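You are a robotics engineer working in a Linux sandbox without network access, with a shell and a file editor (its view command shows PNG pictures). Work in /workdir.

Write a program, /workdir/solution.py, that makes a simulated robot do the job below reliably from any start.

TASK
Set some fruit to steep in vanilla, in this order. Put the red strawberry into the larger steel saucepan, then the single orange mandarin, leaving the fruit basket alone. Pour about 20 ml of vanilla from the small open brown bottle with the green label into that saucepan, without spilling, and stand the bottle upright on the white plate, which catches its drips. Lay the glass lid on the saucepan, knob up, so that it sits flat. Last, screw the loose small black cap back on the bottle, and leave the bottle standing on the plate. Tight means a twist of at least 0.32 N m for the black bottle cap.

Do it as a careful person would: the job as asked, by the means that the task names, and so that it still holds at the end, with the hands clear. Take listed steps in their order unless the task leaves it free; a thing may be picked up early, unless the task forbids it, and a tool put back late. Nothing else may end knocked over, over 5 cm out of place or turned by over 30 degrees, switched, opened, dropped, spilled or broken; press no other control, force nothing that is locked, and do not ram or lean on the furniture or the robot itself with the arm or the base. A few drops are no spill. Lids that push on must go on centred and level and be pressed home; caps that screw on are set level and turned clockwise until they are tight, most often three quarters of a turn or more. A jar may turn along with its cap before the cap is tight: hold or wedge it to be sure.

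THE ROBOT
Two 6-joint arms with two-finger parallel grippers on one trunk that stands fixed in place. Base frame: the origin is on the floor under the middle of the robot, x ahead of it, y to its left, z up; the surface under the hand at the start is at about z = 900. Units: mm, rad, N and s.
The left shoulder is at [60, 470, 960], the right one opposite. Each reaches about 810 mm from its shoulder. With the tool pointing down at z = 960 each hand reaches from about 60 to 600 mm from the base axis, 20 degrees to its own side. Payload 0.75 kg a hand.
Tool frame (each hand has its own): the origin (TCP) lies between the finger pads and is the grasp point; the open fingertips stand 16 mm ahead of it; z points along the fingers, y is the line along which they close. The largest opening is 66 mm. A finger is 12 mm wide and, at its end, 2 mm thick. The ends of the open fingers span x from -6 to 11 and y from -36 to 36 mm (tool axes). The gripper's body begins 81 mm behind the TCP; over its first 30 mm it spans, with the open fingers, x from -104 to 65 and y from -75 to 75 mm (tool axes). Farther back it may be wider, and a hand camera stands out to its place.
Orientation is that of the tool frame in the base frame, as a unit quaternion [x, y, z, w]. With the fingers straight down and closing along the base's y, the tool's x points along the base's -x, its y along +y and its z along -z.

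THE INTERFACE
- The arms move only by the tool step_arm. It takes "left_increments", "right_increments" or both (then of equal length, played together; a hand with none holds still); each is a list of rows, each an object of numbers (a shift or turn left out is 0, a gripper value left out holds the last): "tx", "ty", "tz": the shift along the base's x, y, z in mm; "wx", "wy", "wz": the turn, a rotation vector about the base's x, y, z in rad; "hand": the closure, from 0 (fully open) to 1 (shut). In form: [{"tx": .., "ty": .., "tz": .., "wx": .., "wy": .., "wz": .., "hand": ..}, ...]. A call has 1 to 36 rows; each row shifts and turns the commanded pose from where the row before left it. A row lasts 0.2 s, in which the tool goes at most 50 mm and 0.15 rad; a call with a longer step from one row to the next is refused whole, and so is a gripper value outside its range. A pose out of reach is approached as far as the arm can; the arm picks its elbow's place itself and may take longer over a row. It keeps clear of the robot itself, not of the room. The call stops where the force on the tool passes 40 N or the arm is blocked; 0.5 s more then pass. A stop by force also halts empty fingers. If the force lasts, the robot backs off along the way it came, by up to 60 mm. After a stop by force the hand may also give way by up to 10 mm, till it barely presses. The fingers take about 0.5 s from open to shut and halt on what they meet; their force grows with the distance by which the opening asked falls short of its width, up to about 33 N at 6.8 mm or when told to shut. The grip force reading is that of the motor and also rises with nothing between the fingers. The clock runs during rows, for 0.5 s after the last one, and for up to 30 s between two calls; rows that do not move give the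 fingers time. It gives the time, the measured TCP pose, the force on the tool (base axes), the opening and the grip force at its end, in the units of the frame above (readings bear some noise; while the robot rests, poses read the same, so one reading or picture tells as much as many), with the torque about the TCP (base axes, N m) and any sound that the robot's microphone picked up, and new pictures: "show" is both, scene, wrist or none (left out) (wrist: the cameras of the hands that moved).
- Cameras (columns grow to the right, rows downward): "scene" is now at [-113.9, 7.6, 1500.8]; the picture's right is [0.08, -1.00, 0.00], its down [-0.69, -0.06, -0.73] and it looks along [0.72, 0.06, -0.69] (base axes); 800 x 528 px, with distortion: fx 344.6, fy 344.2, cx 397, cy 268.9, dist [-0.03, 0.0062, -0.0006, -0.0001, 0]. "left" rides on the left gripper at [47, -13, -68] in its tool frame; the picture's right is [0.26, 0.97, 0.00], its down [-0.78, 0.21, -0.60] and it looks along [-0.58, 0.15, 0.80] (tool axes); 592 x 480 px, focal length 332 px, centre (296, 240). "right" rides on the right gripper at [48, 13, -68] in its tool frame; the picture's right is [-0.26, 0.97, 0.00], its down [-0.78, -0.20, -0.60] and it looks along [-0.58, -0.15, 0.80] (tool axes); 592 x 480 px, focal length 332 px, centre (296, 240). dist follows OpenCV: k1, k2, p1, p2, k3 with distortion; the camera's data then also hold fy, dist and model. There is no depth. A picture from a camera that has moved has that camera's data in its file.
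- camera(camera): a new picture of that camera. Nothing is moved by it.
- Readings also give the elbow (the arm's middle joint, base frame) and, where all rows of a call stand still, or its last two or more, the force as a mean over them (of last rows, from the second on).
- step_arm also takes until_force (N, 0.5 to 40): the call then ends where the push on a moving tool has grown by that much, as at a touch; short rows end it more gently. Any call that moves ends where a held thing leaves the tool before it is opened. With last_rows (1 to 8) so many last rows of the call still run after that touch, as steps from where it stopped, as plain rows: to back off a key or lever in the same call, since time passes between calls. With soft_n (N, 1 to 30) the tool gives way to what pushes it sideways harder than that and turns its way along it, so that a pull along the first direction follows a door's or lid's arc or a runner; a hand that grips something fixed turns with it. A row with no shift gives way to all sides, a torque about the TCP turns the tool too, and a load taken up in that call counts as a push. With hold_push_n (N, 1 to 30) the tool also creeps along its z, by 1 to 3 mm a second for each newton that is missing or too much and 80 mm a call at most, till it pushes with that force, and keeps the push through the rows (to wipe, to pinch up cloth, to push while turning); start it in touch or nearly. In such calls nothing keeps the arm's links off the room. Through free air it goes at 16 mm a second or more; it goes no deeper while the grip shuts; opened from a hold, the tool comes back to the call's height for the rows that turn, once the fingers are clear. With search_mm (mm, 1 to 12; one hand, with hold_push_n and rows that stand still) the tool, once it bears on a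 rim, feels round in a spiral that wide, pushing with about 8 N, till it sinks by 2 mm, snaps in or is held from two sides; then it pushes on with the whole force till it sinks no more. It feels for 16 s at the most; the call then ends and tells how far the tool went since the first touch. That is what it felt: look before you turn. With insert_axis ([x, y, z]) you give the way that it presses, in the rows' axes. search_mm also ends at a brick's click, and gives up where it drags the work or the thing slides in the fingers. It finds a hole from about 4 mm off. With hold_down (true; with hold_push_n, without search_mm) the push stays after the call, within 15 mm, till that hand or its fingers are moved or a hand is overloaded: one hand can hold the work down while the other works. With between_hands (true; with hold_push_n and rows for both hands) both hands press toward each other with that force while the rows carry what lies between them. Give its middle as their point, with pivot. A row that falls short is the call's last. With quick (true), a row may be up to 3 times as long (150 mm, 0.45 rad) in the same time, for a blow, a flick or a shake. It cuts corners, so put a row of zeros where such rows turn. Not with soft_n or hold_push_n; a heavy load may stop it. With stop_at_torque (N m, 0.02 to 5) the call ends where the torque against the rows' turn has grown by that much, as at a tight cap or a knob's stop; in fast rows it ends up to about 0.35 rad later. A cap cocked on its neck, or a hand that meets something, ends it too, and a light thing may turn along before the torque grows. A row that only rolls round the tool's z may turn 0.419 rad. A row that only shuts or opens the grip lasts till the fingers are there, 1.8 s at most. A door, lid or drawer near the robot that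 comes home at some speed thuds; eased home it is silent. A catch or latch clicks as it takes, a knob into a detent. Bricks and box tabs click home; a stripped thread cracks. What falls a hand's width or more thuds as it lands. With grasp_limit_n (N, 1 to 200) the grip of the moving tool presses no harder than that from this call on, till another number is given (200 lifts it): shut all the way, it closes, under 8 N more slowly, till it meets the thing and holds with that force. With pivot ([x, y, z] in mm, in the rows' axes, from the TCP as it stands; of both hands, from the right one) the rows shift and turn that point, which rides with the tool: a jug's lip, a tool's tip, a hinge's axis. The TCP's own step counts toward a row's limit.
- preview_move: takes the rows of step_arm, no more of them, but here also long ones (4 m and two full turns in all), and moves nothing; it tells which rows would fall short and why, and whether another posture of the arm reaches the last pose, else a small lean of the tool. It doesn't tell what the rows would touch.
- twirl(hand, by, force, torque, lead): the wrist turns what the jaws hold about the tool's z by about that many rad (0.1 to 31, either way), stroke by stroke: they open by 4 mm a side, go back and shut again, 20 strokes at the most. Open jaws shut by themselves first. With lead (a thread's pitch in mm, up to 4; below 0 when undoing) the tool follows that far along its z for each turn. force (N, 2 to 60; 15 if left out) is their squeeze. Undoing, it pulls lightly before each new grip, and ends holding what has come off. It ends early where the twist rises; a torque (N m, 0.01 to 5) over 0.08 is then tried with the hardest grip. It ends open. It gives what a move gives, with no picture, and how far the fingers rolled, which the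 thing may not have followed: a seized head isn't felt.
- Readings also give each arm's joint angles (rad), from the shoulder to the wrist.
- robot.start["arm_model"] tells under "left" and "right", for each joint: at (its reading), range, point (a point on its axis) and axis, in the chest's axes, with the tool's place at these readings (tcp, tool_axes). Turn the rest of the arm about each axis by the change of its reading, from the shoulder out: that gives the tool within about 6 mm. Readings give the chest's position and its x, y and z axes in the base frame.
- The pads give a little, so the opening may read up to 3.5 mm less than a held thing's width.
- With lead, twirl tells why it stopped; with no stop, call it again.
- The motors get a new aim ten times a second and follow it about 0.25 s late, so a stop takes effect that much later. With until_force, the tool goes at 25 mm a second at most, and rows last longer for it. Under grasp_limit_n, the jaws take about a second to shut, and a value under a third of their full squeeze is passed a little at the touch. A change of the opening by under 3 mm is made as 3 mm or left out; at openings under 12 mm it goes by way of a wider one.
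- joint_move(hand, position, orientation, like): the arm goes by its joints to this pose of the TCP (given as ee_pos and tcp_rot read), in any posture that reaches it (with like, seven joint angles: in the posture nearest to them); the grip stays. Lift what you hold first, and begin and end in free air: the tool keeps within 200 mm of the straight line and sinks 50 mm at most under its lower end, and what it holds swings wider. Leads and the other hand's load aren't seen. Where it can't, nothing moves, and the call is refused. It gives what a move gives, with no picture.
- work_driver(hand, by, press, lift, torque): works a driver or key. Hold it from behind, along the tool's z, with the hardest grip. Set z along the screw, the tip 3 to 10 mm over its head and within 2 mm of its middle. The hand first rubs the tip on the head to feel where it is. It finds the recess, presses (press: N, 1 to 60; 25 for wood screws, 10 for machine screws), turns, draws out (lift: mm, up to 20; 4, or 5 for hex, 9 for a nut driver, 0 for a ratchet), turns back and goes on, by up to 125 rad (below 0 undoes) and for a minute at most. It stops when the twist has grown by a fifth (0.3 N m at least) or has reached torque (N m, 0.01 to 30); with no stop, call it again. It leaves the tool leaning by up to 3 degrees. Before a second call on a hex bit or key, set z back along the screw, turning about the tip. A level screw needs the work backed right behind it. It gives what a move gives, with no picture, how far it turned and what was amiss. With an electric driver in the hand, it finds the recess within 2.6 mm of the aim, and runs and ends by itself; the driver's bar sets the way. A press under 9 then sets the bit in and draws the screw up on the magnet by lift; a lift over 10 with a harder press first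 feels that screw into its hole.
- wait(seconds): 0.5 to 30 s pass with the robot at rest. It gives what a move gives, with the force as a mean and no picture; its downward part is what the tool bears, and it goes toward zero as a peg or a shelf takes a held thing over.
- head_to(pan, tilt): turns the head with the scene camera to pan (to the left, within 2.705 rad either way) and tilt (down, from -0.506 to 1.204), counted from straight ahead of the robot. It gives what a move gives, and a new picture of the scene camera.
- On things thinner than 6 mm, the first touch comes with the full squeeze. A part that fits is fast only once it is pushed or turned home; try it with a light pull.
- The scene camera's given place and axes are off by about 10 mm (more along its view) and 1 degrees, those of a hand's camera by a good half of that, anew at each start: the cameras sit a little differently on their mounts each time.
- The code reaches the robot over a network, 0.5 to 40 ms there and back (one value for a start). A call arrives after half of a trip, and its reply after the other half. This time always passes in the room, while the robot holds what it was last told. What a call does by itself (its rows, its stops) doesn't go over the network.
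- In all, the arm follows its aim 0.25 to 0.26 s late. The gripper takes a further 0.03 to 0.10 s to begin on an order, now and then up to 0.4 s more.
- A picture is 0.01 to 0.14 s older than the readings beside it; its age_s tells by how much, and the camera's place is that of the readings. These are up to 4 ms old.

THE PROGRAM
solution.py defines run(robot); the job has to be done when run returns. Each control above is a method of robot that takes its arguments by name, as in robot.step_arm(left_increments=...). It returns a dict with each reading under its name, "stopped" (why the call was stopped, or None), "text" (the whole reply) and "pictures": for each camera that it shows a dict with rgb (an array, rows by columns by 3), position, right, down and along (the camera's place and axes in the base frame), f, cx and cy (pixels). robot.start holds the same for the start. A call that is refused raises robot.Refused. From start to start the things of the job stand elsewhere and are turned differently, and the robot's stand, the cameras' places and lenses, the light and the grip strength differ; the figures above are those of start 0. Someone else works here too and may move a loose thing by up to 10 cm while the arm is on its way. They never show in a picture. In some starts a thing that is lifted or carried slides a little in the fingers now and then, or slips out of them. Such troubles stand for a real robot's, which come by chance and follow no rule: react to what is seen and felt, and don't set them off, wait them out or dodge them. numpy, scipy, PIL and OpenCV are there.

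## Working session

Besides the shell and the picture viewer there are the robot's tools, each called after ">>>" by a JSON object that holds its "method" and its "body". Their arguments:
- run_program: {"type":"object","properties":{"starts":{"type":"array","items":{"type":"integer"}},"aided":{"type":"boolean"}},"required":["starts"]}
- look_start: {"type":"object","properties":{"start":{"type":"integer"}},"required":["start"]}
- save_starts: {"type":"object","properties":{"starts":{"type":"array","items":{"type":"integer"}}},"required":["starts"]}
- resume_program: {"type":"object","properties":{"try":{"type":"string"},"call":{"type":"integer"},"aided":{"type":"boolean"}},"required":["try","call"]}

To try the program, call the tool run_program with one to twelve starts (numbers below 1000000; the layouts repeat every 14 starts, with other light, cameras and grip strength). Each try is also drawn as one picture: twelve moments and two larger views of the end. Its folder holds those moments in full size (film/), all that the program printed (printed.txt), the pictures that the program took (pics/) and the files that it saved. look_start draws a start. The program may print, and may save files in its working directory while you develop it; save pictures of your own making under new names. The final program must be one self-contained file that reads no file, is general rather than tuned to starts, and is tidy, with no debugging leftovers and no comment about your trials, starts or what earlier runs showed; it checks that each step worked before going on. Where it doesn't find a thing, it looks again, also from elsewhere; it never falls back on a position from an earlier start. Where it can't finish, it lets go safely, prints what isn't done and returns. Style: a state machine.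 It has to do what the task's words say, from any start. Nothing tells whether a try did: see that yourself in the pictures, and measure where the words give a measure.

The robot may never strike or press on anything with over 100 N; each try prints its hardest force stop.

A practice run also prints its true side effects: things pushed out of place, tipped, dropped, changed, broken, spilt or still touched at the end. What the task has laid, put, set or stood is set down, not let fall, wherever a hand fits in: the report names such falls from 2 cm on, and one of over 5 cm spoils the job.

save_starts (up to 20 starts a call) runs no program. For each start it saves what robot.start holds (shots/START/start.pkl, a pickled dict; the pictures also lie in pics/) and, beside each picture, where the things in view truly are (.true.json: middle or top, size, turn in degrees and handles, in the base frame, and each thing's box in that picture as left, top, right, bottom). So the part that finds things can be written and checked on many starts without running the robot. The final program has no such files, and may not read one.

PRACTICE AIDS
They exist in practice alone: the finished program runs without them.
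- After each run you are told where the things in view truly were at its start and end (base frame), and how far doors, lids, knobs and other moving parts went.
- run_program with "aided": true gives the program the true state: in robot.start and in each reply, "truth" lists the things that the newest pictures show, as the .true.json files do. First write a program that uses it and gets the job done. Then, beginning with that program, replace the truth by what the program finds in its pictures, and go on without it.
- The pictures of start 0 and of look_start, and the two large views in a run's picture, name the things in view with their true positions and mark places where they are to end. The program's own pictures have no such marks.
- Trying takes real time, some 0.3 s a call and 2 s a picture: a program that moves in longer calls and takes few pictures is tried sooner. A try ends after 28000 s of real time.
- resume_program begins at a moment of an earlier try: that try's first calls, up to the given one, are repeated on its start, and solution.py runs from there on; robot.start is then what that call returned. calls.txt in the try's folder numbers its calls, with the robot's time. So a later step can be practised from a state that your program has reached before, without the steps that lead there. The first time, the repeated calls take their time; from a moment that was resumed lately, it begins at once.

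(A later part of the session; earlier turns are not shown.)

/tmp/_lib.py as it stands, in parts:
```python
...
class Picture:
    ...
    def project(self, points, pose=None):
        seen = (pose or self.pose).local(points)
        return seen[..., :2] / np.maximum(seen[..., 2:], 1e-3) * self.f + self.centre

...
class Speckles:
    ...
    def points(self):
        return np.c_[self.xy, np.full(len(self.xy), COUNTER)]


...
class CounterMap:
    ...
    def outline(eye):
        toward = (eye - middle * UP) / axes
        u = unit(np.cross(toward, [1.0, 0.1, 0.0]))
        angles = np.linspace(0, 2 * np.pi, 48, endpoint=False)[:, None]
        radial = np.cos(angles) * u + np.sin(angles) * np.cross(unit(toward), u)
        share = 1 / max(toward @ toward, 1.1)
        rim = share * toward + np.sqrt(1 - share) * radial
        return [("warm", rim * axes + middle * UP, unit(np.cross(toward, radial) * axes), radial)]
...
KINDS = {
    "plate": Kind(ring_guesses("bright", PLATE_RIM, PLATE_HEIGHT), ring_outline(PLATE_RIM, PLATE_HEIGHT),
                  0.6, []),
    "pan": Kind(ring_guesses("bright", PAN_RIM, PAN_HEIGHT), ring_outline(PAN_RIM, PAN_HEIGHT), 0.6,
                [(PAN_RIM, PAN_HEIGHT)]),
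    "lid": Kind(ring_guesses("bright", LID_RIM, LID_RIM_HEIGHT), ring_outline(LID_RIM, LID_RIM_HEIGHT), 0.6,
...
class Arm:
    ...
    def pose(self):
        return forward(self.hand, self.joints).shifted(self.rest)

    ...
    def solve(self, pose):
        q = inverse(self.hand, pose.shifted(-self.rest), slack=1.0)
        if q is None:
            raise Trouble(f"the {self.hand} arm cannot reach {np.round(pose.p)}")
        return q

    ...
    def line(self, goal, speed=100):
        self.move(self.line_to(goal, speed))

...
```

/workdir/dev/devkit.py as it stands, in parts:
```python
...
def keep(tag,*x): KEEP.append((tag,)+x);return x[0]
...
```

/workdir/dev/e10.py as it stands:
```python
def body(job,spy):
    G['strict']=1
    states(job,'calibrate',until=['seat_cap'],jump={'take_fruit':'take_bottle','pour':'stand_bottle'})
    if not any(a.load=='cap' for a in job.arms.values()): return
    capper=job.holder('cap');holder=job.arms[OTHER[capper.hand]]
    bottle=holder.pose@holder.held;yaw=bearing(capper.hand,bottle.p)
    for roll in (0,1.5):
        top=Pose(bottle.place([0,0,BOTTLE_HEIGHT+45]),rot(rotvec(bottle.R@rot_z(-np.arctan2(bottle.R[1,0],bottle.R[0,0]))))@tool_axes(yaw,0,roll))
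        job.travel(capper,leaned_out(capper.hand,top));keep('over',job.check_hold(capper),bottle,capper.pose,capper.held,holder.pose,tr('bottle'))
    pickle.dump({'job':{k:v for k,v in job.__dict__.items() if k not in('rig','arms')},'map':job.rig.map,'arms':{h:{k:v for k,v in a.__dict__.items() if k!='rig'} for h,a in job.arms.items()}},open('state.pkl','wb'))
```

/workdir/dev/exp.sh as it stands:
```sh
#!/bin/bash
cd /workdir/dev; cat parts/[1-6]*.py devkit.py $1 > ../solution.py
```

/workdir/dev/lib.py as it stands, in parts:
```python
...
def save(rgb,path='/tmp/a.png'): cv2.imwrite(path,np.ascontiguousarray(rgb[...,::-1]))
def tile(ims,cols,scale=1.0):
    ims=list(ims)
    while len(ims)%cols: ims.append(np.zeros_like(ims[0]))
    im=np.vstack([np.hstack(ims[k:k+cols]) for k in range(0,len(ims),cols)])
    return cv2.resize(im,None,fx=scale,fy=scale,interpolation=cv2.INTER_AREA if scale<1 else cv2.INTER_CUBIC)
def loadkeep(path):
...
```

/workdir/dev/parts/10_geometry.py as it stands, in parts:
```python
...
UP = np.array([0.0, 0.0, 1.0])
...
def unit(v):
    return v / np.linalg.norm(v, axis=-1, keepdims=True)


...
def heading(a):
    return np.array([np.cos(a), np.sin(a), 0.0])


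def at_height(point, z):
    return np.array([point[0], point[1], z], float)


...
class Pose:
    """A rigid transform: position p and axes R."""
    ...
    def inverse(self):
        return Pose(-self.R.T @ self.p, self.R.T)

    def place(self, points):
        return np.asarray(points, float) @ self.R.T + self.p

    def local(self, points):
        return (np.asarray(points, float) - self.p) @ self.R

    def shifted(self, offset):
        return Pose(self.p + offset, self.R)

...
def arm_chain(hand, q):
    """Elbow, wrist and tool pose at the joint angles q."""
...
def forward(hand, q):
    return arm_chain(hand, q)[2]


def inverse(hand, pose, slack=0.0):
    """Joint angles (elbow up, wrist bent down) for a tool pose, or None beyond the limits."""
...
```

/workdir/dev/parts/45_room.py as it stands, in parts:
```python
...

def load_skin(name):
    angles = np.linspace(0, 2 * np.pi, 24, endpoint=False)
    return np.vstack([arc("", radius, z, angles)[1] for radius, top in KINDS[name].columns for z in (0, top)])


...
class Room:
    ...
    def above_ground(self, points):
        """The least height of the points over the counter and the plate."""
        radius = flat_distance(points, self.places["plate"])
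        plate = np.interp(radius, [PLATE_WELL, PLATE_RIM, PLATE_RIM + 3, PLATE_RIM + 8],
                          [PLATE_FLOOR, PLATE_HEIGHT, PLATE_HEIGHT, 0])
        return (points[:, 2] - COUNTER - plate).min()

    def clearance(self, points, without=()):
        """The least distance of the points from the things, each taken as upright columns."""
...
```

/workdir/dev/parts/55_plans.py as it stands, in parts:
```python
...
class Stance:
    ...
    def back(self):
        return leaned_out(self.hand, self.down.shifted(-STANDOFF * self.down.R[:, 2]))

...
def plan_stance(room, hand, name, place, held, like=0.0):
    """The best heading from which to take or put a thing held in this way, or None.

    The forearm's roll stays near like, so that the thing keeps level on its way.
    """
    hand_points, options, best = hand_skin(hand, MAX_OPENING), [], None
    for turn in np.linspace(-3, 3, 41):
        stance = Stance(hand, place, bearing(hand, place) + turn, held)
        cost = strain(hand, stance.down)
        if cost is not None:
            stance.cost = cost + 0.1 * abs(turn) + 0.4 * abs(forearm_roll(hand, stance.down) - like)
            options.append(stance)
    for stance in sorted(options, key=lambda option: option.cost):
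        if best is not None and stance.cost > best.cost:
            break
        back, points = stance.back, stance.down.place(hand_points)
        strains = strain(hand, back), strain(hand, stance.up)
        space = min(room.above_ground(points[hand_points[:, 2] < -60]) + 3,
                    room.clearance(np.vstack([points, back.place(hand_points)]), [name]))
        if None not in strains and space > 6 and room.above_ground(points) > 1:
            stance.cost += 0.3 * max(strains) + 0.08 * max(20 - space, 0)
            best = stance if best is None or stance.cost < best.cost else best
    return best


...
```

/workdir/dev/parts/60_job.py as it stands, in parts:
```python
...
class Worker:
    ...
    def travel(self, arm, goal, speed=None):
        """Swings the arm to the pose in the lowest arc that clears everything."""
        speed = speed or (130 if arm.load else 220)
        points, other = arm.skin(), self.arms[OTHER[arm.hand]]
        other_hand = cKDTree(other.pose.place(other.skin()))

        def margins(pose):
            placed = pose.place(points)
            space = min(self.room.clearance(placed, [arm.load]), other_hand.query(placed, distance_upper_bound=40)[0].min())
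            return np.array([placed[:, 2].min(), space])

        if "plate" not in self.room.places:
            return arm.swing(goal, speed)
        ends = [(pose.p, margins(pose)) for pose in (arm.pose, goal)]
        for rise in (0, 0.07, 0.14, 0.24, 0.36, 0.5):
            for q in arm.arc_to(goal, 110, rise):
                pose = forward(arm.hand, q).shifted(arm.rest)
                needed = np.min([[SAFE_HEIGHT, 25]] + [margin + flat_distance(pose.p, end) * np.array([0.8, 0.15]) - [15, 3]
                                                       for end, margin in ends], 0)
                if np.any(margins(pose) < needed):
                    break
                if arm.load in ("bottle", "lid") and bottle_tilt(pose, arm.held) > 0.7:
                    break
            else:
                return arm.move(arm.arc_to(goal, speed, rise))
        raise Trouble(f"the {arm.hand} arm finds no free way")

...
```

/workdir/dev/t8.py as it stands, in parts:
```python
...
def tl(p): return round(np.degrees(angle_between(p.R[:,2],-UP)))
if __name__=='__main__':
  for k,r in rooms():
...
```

```bash
cd /workdir/dev; cat > sub.py <<'E'
def sub(p,*pairs):
    p='/workdir/dev/parts/'+p;s=open(p).read()
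    for a,b in pairs:
        assert s.count(a)==1,(p,a,s.count(a));s=s.replace(a,b)
    open(p,'w').write(s)
def between(p,a,b,new):
    p='/workdir/dev/parts/'+p;s=open(p).read();assert s.count(a)==1,(a,s.count(a));i=s.index(a);j=s.index(b,i+1) if b else len(s)
    open(p,'w').write(s[:i]+new+s[j:])
E
python - <<'E'
from sub import *
sub('45_room.py',('''def load_skin(name):''','''def forearm_skin(hand, q):
    """Points on the underside of the forearm, in the base frame."""
    elbow, wrist, _ = arm_chain(hand, q)
    across = 32 * heading(q[0] + np.pi / 2)
    return (np.linspace(wrist, elbow, 16)[:, None] + [across - 15 * UP, -35 * UP, -across - 15 * UP]).reshape(-1, 3)


def load_skin(name):'''))
sub('55_plans.py',('''        space = min(room.above_ground(points[hand_points[:, 2] < -60]) + 3,
                    room.clearance(np.vstack([points, back.place(hand_points)]), [name]))
''','''        swept = np.vstack([points, back.place(hand_points), forearm_skin(hand, inverse(hand, stance.down))])
        space = min(room.above_ground(points[hand_points[:, 2] < -60]) + 3, room.clearance(swept, [name]))
'''))
sub('60_job.py',('''        def margins(pose):
            placed = pose.place(points)
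''','''        def margins(q):
            placed = np.vstack([forward(arm.hand, q).shifted(arm.rest).place(points), forearm_skin(arm.hand, q)])
'''),('''        ends = [(pose.p, margins(pose)) for pose in (arm.pose, goal)]''','''        ends = [(pose.p, margins(arm.solve(pose))) for pose in (arm.pose, goal)]'''),
('if np.any(margins(pose) < needed):','if np.any(margins(q) < needed):'))
sub('60_job.py',('''        ends = [(pose.p, margins(arm.solve(pose))) for pose in (arm.pose, goal)]''','''        ends = [(arm.pose.p, margins(arm.joints)), (goal.p, margins(arm.solve(goal)))]'''))
E
./exp.sh e10.py; python t8b.py | cut -c1-170 | sed -n '1,2p;9,10p'
```

```text
0 pour r+1 c3.1 q3 1.2/1.2 watch True | stand [-28.  28.] c1.2 q3 1.7 | lid ('l', 55, 573) | cap r t0 c0.8 off38 lean0.06 hold 2.4 1.2
1 pour l-1 c4.1 q3 -1.0/-1.3 watch True | stand [ 15. -36.] c0.7 q3 -1.3 | lid ('l', 40, 581) | cap l t0 c0.5 off0 lean0.00 hold 2.4 1.1
8 pour r+1 c3.3 q3 0.6/1.1 watch True | stand [-15. -36.] c0.9 q3 1.5 | lid ('r', 60, 565) | cap r t0 c0.4 off0 lean0.00 hold 2.4 1.1
9 pour r+1 c3.4 q3 0.6/1.2 watch True | stand [ 0. 20.] c1.1 q3 1.3 | lid ('r', 55, 579) | cap r t8 c0.7 off13 lean0.00 hold 2.5 1.1
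```

>>> {"method": "run_program", "body": {"starts": [0,1], "aided": true}}

```text
start 0: the program ran to its end; ended at 89 s after 52 calls; force stops 0; side effects: none; picture: runs/014_start0/film.png
truly, at the start (base frame, mm): strawberry middle [351.0, -232.0, 922.0], turned 55.0 degrees; saucepan middle [693.0, 30.0, 949.0], turned 0.0 degrees; mandarin middle [563.0, 234.0, 923.0], turned -156.0 degrees; vanilla extract bottle middle [431.0, -210.0, 962.0], turned -119.0 degrees; side plate middle [395.0, -10.0, 910.0], turned -90.0 degrees; saucepan lid middle [401.0, 246.0, 929.0], turned -12.0 degrees; silicone spatula middle [430.0, 500.0, 906.0], turned -90.0 degrees; hob power key middle [644.0, 505.0, 903.0], slid to -0.0 (shut 0.0, open 2.0); ramekin middle [650.0, -410.0, 923.0], turned -90.0 degrees; hob plus key middle [644.0, 542.0, 903.0], slid to -0.0 (shut 0.0, open 2.0); hob minus key middle [644.0, 570.0, 903.0], slid to -0.0 (shut 0.0, open 2.0)
truly, at the end (base frame, mm): strawberry middle [351.0, -232.0, 922.0], turned 55.0 degrees; saucepan middle [693.0, 30.0, 949.0], turned 0.0 degrees; mandarin middle [563.0, 234.0, 923.0], turned -156.0 degrees; vanilla extract bottle middle [431.0, -210.0, 962.0], turned -119.0 degrees; side plate middle [395.0, -10.0, 910.0], turned -90.0 degrees; saucepan lid middle [401.0, 246.0, 929.0], turned -12.0 degrees; black bottle cap middle [395.0, -62.0, 914.0], turned -90.0 degrees; silicone spatula middle [430.0, 500.0, 906.0], turned -90.0 degrees; teaspoon middle [680.0, -200.0, 907.0], turned -4.0 degrees; whisk middle [730.0, -290.0, 927.0], turned 3.0 degrees; ramekin middle [650.0, -410.0, 923.0], turned -90.0 degrees; spoon middle [690.0, -135.0, 909.0], turned 2.0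 degrees; ramekin middle [780.0, -420.0, 923.0], turned -90.0 degrees; top baking drawer middle [495.0, 365.0, 756.0], slid to 0.0 (shut 0.0, open 380.0)
truly, parts that move: hob power key slides from 0 (shut) to 2 (open) mm: -0 at the start, -0 to -0 on the way, -0 at the end; hob plus key slides from 0 (shut) to 2 (open) mm: -0 at the start, -0 to -0 on the way, -0 at the end; hob minus key slides from 0 (shut) to 2 (open) mm: -0 at the start, -0 to -0 on the way, -0 at the end; top baking drawer slides from 0 (shut) to 380 (open) mm: 0 at the start, 0 to 0 on the way, 0 at the end; dial turns from 0 (shut) to 355 (open) degrees: 0 at the start, 0 to 0 on the way, 0 at the end; front right ring key slides from 0 (shut) to 2 (open) mm: -0 at the start, -0 to -0 on the way, -0 at the end
[52 89] TROUBLE take_bottle the bottle has moved
sim 89 s, real 129 s

start 1: the program ran to its end; ended at 204 s after 127 calls; force stops 1, the hardest at 40 N; side effects: vanilla bottle is still touched; vanilla bottle/cap is still touched; picture: runs/014_start1/film.png
truly, at the start (base frame, mm): strawberry middle [339.0, -162.0, 922.0], turned 32.0 degrees; saucepan middle [714.0, 128.0, 949.0], turned -7.0 degrees; mandarin middle [580.0, 300.0, 923.0], turned -90.0 degrees; vanilla extract bottle middle [408.0, -121.0, 962.0], turned 107.0 degrees; side plate middle [373.0, 76.0, 910.0], turned 176.0 degrees; saucepan lid middle [399.0, 334.0, 929.0], turned 1.0 degrees; black bottle cap middle [321.0, 80.0, 914.0], turned 176.0 degrees
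truly, at the end (base frame, mm): strawberry middle [339.0, -162.0, 922.0], turned 32.0 degrees; saucepan middle [714.0, 128.0, 949.0], turned -7.0 degrees; mandarin middle [580.0, 300.0, 923.0], turned -90.0 degrees; vanilla extract bottle middle [364.0, 74.0, 968.0], turned 96.0 degrees; side plate middle [373.0, 76.0, 910.0], turned 176.0 degrees; saucepan lid middle [639.0, 135.0, 1019.0], turned -25.0 degrees; black bottle cap middle [373.0, 76.0, 1079.0], turned -137.0 degrees; spoon middle [690.0, -35.0, 909.0], turned 2.0 degrees; teaspoon middle [680.0, -100.0, 907.0], turned -4.0 degrees; whisk middle [730.0, -190.0, 927.0], turned 3.0 degrees
truly, parts that move: top baking drawer slides from 0 (shut) to 380 (open) mm: 0 at the start, 0 to 0 on the way, 0 at the end; dial turns from 0 (shut) to 355 (open) degrees: 0 at the start, 0 to 0 on the way, 0 at the end; hob plus key slides from 0 (shut) to 2 (open) mm: -0 at the start, -0 to -0 on the way, -0 at the end; second baking drawer slides from 0 (shut) to 380 (open) mm: 0 at the start, 0 to 0 on the way, 0 at the end
[93 143] STOP stopped in row 4 (left hand): the force on the tool passed its limit at 40 N (the readings are  spans [503, 599]
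[127 204] Traceback (most recent call last):
  File "solution.py", line 1842, in run
    try: body(job,spy)
         ~~~~^^^^^^^^^
  File "solution.py", line 1855, in body
    pickle.dump({'job':{k:v for k,v in job.__dict__.items() if k not in('rig','arms')},'map':job.rig.map,'arms':{h:{k:v for k,v in a.__dict__.items() if k!='rig'} for h,a in job.arms.items()}},open('state.pkl','wb'))
    ~~~~~~~~~~~^^^^^^^^^^^^^^^^^^^^^^^^^^^^^^^^^^^^^^^^^^^^^^^^^^^^^^^^^^^^^^^^^^^^^^^^^^^^^^^^^^^^^^^^^^^^^^^^^^^^^^^^^^^^^^^^^^^^^^^^^^^^^^^^^^^^^^^^^^^^^^^^^^^^^^^^^^^^^^^^^^^^^^^^^^^^^^^^^^^^^^^^^^^^^^^^^^^^^^^^^
_pickle.PicklingError: Can't pickle <class '<run_path>.Room'>: import of module '<run_path>' failed

sim 204 s, real 370 s
```

```bash
cd /workdir/runs; cut -c1-200 014_start0/log.txt | tail -n 22; echo; cut -c1-200 014_start1/log.txt | grep -v "    fit" | tail -n +10 | head -n -8
```

```text
[47 81]     fit pan [608.4  28.2 900. ] [608.7  28.7 900. ] 0.92 1.00
[47 81]     fit lid [400.1 244.6 900. ] [401.  244.3 900. ] 0.93 1.00
[47 81]     fit strawberry [ 349.5 -233.4  900. ] [ 349.8 -233.5  900. ] 1.00 1.00
[47 81]     fit mandarin [561.4 231.7 900. ] [563.  231.4 900. ] 0.90 1.00
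[47 81]     fit bottle [ 429.9 -212.4  900. ] [ 429.  -213.1  900. ] 0.52 1.00
[47 81]     fit bottle [ 429.9 -212.4  900. ] [ 429.  -213.1  900. ] 0.52 1.00
[47 81]     fit bottle [ 431.6 -235.9  900. ] [ 415.2 -250.2  900. ] 0.25 1.00
[47 81]     fit cap [393.6 -63.4 906. ] [396.4 -62.9 906. ] 0.61 1.00
[47 81]     fit cap [393.6 -63.4 906. ] [396.5 -62.9 906. ] 0.61 1.00
[47 81]     fit cap [510.   -1.2 906. ] [503.6  -1.9 906. ] 0.28 1.00
[47 81]     fit cap [289.3  24.6 906. ] [293.6  25.  906. ] 0.48 1.00
[47 81]     fit cap [511.6 -18.9 906. ] [518.5 -28.5 906. ] 0.50 1.00
[47 81]     fit cap [287.7 -33.4 906. ] [281.  -32.8 906. ] 0.50 1.00
[47 81]   pour options [(np.float64(4.0), 'right', -1, np.float64(-1.2)), (np.float64(3.1), 'right', 1, np.float64(1.2)), (np.float64(11.1), 'left', -1, np.float64(-0.7)), (np.float64(11.1), 'left', 1
[49 86]     fit bottle [ 429.9 -212.4  900. ] [ 429.2 -211.2  900. ] 0.87 0.75
[49 86]   sight bottle [ 429.2 -211.2  900. ] truth ([431.0, -210.0, 962.0], 0) [101]
[50 88]   settled right [-0.9  2.5 -2.2] [-0.1 -0.1  0.1] 0
[52 89]     fit bottle [ 429.2 -211.2  900. ] [ 429.7 -211.2  900. ] 0.80 0.67
[52 89]     fit bottle [ 429.2 -211.2  900. ] [ 420.2 -196.1  900. ] 0.60 0.83
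[52 89]     fit bottle [ 421.  -195.2  900. ] [ 420.2 -196.   900. ] 0.58 0.83
[52 89]   sight bottle [ 420.2 -196.1  900. ] truth ([431.0, -210.0, 962.0], 0) [36]
[52 89] TROUBLE take_bottle the bottle has moved

[43 63]   head 7 [ 8.1 -0.5  0.9  0.  -0.2  1.3] [ 0.2 -0.5 -0.   0.   0.  -0.3 -0.4 -0.1 -0.2  0.3  0.5 -0.  -0.   0.8]
[43 63] STATE take_bottle
[46 82]   sight bottle [ 409.1 -123.7  900. ] truth ([408.0, -121.0, 962.0], 0) [2258]
[47 82]   glance cap [321.4  76.9 906. ] [269.5  54.2 906. ]
[47 82]   pour options [(np.float64(4.1), 'left', -1, np.float64(-1.0)), (np.float64(4.2), 'left', 1, np.float64(0.9))]
[50 90]   sight bottle [ 409.1 -124.5  900. ] truth ([408.0, -121.0, 962.0], 0) [104]
[51 92]   settled left [0.3 1.1 0.4] [-0.  -0.2 -0.3] 0
[53 93]   sight bottle [ 409.4 -121.4  900. ] truth ([408.0, -121.0, 962.0], 0) [-21]
[57 98]   settled left [-0.9  0.6  0.7] [-0.  -0.4  0.6] 4
[58 99]   took bottle left w48.1 tilt 70 [-1.6  0.5  0.6] [-0.2  0.1  0.6] [ 409.4 -121.4  900. ]
[60 100]   hold bottle w48.1 [-2.   0.2  1.4] [-0.1 -0.3  0.2] 0.72 0.60 False ([409.0, -120.0, 982.0], 0)
[60 100] STATE stand_bottle
[62 104]   sight plate [373.8  73.  900. ] truth ([373.0, 76.0, 910.0], 0) [283]
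[63 104]   sight cap [321.9  77.2 906. ] truth ([321.0, 80.0, 914.0], 0) [281]
[65 109]   glance mandarin [579.7 298.6 900. ] [583.6 300.3 900. ]
[67 112]   hold bottle w47.8 [ 0.  -0.1  0.2] [ 0.  -0.6 -0.2] 0.64 0.60 False ([388.0, 39.0, 994.0], 0)
[68 113]   settled left [ 0.2 -0.7  0.6] [-0.   0.   0.2] 0
[69 115]   lowered bottle [0.5 0.4 0.3] [ 0.1 -0.1  0.1]
[72 119]   sight bottle [376.9  13.5 906. ] truth ([387.0, 39.0, 968.0], 0) [0]
[72 119] STATE take_lid
[74 123]   sight lid [398.9 332.6 900. ] truth ([399.0, 334.0, 929.0], 0) [1597]
[75 123]   glance bottle [376.9  13.5 906. ] None
[77 126]   sight lid [399.2 333.1 900. ] truth ([399.0, 334.0, 929.0], 0) [519]
[79 129]   settled left [-0.6  0.4 -0.7] [0.1 0.3 0. ] 1
[81 130]   sight lid None truth ([399.0, 334.0, 929.0], 0) [109]
[82 132]   settled left [-1.3  0.  -0.6] [0.1 0.2 0.1] 1
[83 133]   took lid left w39.7 tilt 40 [-0.9  1.1 -1.3] [0.2 0.2 0.2] None
[85 135]   hold lid w39.7 [ 1.6  0.1 -2.1] [-0.2 -0.6  0.2] 0.62 0.40 True ([396.0, 334.0, 946.0], 1)
[85 135] STATE lay_lid
[86 135]   glance bottle [376.9  13.5 906. ] None
[86 135]   glance cap [321.9  77.2 906. ] [269.5  54.4 906. ]
[88 139]   hold lid w39.7 [ 1.5 -0.1 -1.8] [ 0.1 -0.2 -0.1] 0.64 0.39 False ([637.0, 139.0, 1029.0], 1)
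[88 139]   sight pan None truth ([714.0, 128.0, 949.0], 0) [0]
[90 140]   hold lid w39.7 [-0.2  0.1  0.7] [-0.  -0.2  0. ] 0.62 0.39 False ([640.0, 138.0, 1028.0], 0)
[91 142]   settled left [ 0.  -0.3 -1.4] [-0.1 -0.1  0.2] 1
[92 142]   hold lid w39.7 [-0.1 -0.  -0.2] [ 0.   0.2 -0. ] 0.64 0.39 False ([638.0, 137.0, 1030.0], 0)
[93 143] STOP stopped in row 4 (left hand): the force on the tool passed its limit at 40 N (the readings are  spans [503, 599]
[94 145]   lowered lid [-0.8  0.7 -5.4] [0.1 0.5 0.1]
[95 145]   hold lid w39.7 [-1.1  0.2  1.3] [-0.1 -1.4  0.1] 0.64 0.39 False ([640.0, 137.0, 1021.0], 2)
[100 154] STATE take_cap
[102 161]   sight cap [321.7  76.8 906. ] truth ([321.0, 80.0, 914.0], 0) [890]
[103 161]   glance pan [632.5 136.4 900. ] [666.5 132.8 900. ]
[103 161]   glance mandarin [579.7 298.6 900. ] None
[103 161]   glance bottle [376.9  13.5 906. ] [390.3  36.  906. ]
[105 166]   sight cap [321.3  75.8 906. ] truth ([321.0, 80.0, 914.0], 0) [-15]
[106 167]   settled left [-0.4  0.8 -1.9] [0.3 0.3 0. ] 0
[108 168]   sight cap [319.7  74.9 906. ] truth ([321.0, 80.0, 914.0], 0) [0]
[108 168]   settled left [-0.6 -0.1 -1.3] [ 0.5 -0.1 -0. ] 0
[109 172]   took cap left w25.9 tilt 0 [-1.2 -1.5  1.7] [ 0.2 -0.2  0. ] [319.7  74.9 906. ]
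[111 173]   hold cap w25.9 [0.4 0.5 0.8] [0.  0.6 0. ] 1.00 0.65 False ([320.0, 79.0, 937.0], 0)
[111 173] STATE hold_bottle
[114 183]   sight bottle [388.3  36.8 906. ] truth ([387.0, 39.0, 968.0], 0) [1381]
[116 189]   sight bottle [396.9  36.3 906. ] truth ([387.0, 39.0, 968.0], 0) [0]
[117 190]   settled right [ 1.7 -0.9 -0.8] [ 0.1  0.4 -0.2] 0
[119 192]   sight bottle None truth ([387.0, 39.0, 968.0], 0) [0]
[119 192]   settled right [-0.8 -0.1  0.1] [-0.3 -0.2  0. ] 0
[120 193]   took bottle right w44.0 tilt 70 [-1.2 -0.9 -0.4] [-0.4 -0.  -0. ] None
[120 193]   capping place [373.8  73.  906. ] 0
[122 196]   settled right [-0.5  1.9  0.3] [ 0.2 -0.3 -0. ] 0
[125 200]   hold cap w25.9 [ 0.9 -0.4 -5.3] [ -0.1 -18.3   0. ] 0.82 0.61 True ([373.0, 76.0, 1065.0], 1)
[127 204]   hold cap w25.9 [ 3.8 -6.1 -8.1] [-0.2 -0.2 -0.1] 0.50 0.57 True ([373.0, 76.0, 1079.0], 0)
[127 204] Traceback (most recent call last):
```

```bash
cd /workdir/dev; cat > v.py <<'E'
from lib import *
import sys
def draw(p,outline,pose,im=None,col=(255,0,255),gamma=0.6):
    if im is None: im=(255*(p.rgb/255.)**gamma).astype(np.uint8)
    for n,pts,_,_ in outline(pose.local(p.pose.p)):
        for q in p.project(pose.place(pts)):
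            if np.all(np.abs(q)<2000): cv2.circle(im,tuple(int(round(v)) for v in q),1,col,-1)
    return im
def show(k):
    p=k[1]
    if k[0]=='sight' and k[3] is not None: im=draw(p,KINDS[k[2]].outline,Pose(k[3]))
    elif k[0]=='hold': p=copy.copy(p);p.pose=k[3];im=draw(p,KINDS[k[2]].outline,k[4])
    else: im=(255*(p.rgb/255.)**0.6).astype(np.uint8)
    im=cv2.resize(im,(592,480));cv2.putText(im,'%s %s'%(k[0],k[-1] if isinstance(k[-1],int) else ''),(5,20),0,0.7,(255,255,0),2);return im
if __name__=='__main__':
    ims=[]
    for a in sys.argv[3:]:
        run,ns=a.split(':');K=loadkeep(glob.glob('/workdir/runs/%s*/keep.pkl'%run)[0])
        for n in ns.split(','):
            ims+=[show(k) for k in K if (k[0]==n if n.isalpha() else isinstance(k[-1],int) and k[-1]==int(n))][:(9 if n.isalpha() else 1)]
    save(tile(ims,int(sys.argv[1]),float(sys.argv[2])))
E
python v.py 3 0.8 014_start0:49,52 014_start1:60,72,116,119
```

```text
(no output)
```

View /tmp/a.png

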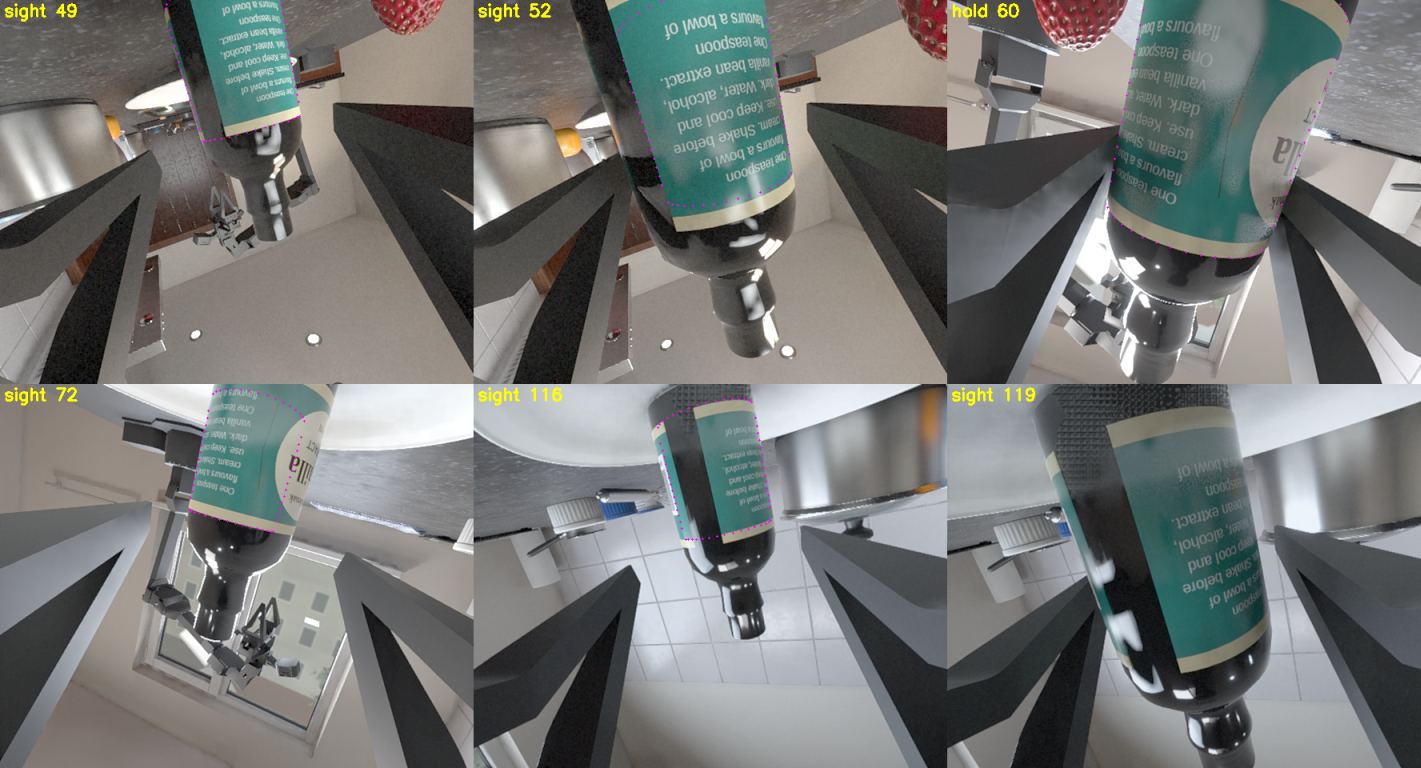

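```bash
cd /workdir/dev; python v.py 3 0.8 014_start1:81,88,95,lid,125,127,108,111
```

```text
(no output)
```

View /tmp/a.png

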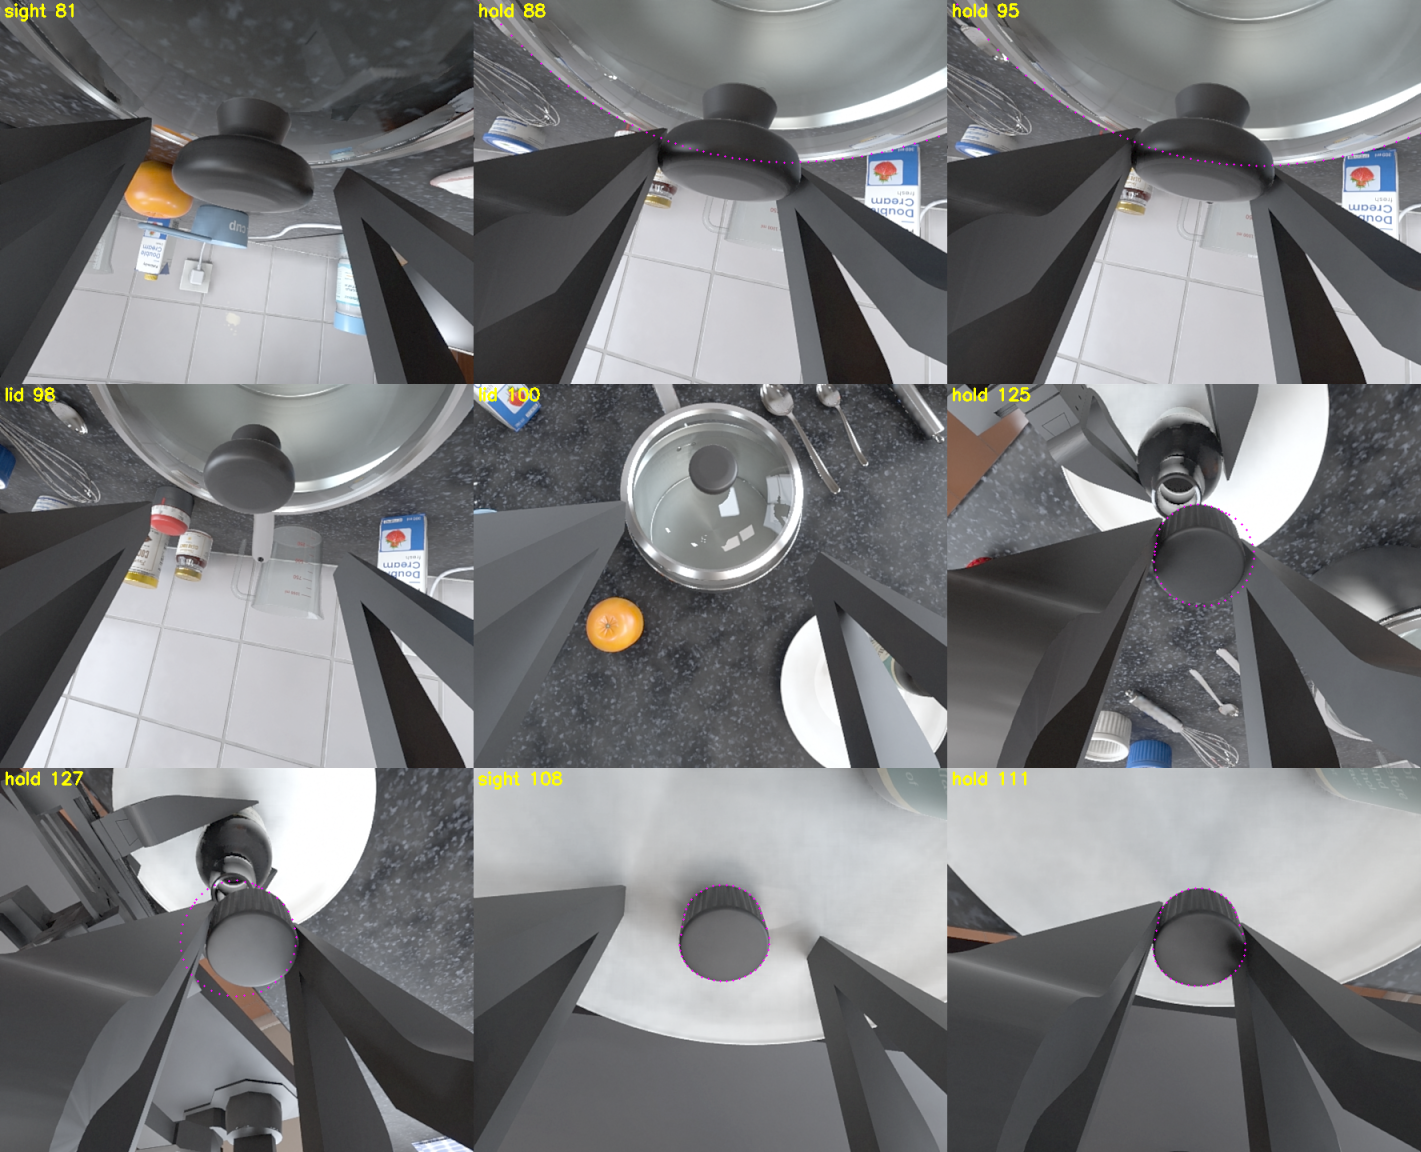

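```bash
cd /workdir/dev; cat > t9.py <<'E'
from v import *
K=loadkeep('/workdir/runs/014_start1/keep.pkl')
def get(n): return [k for k in K if isinstance(k[-1],int) and k[-1]==n][0]
def crop(p,c,r,size=470):
    uv=p.project(np.array(c,float));k=size/2/(r*p.f/p.pose.local(np.array(c,float))[2]);M=np.array([[k,0,size/2-k*uv[0]],[0,k,size/2-k*uv[1]]])
    return (255*(cv2.warpAffine(p.rgb,M,(size,size),flags=cv2.INTER_CUBIC)/255.)**0.8).astype(np.uint8)
if __name__=='__main__':
    ims=[crop(get(100)[1],[636,136,1000],110),crop(get(74)[1],[399,333,915],110),crop(get(125)[1],[366,72,1020],38)]
    save(tile(ims,3))
E
python t9.py
```

```text
(no output)
```

View /tmp/a.png

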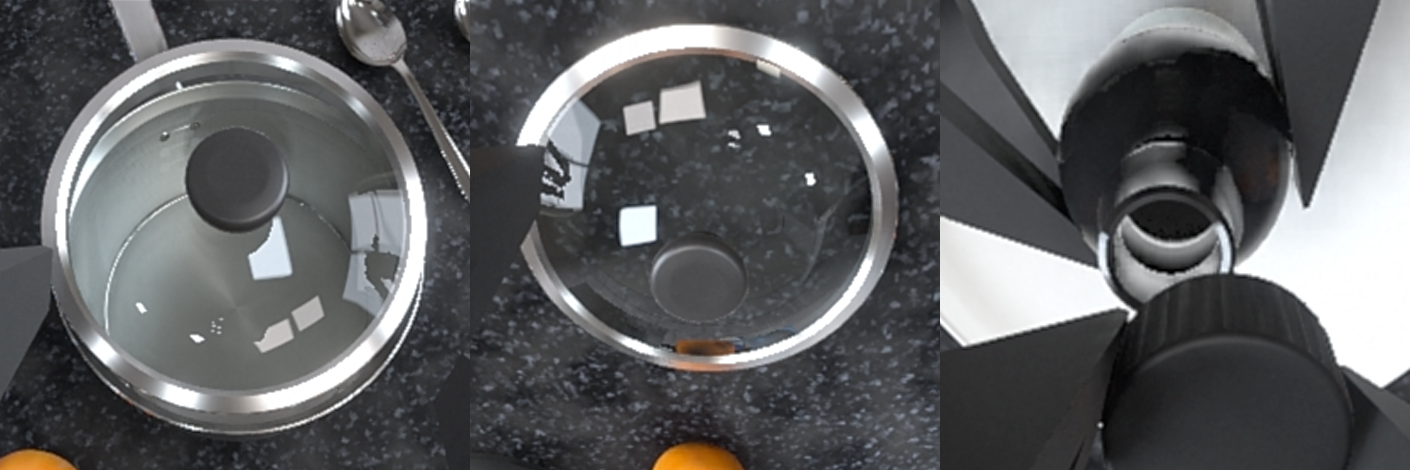

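```bash
cd /workdir/dev; cat > t10.py <<'E'
from t9 import *
K0=loadkeep('/workdir/runs/014_start0/keep.pkl')
g0=lambda n:[k for k in K0 if isinstance(k[-1],int) and k[-1]==n][0]
def side(p,base,w,z0,z1,k):
    "picture rectified on the vertical plane through the axis, facing the camera"
    d=unit(at_height(base-p.pose.p,0));a=np.cross(d,UP)
    u,z=np.meshgrid(np.arange(-w,w,1/k),np.arange(z1,z0,-1/k));uv=p.project(base+u[...,None]*a+z[...,None]*UP).astype(np.float32)
    im=(255*(cv2.remap(p.rgb,uv[...,0],uv[...,1],cv2.INTER_CUBIC)/255.)**0.6).astype(np.uint8)
    for zz in range(z0,z1+1,5):
        y=int((z1-zz)*k);cv2.line(im,(0,y),(12 if zz%10 else 25,y),(255,0,0));
        if zz%10==0: cv2.putText(im,str(zz),(26,y+4),0,0.45,(255,0,0))
        for x in range(-w,w+1,5): cv2.circle(im,(int((x+w)*k),y),1,(255,255,0) if x%10 else (255,0,255),-1)
    print(p.pose.p-base);return im
a=side(g0(49)[1],np.array([429.2,-211.2,900]),35,50,130,9);b=side(get(81)[1],np.array([399.2,333.1,900]),35,10,90,9)
save(np.hstack([a,b]))
E
python t10.py
```

```text
[  45.16 -127.32   57.23]
[-74.35 -18.46  76.01]
```

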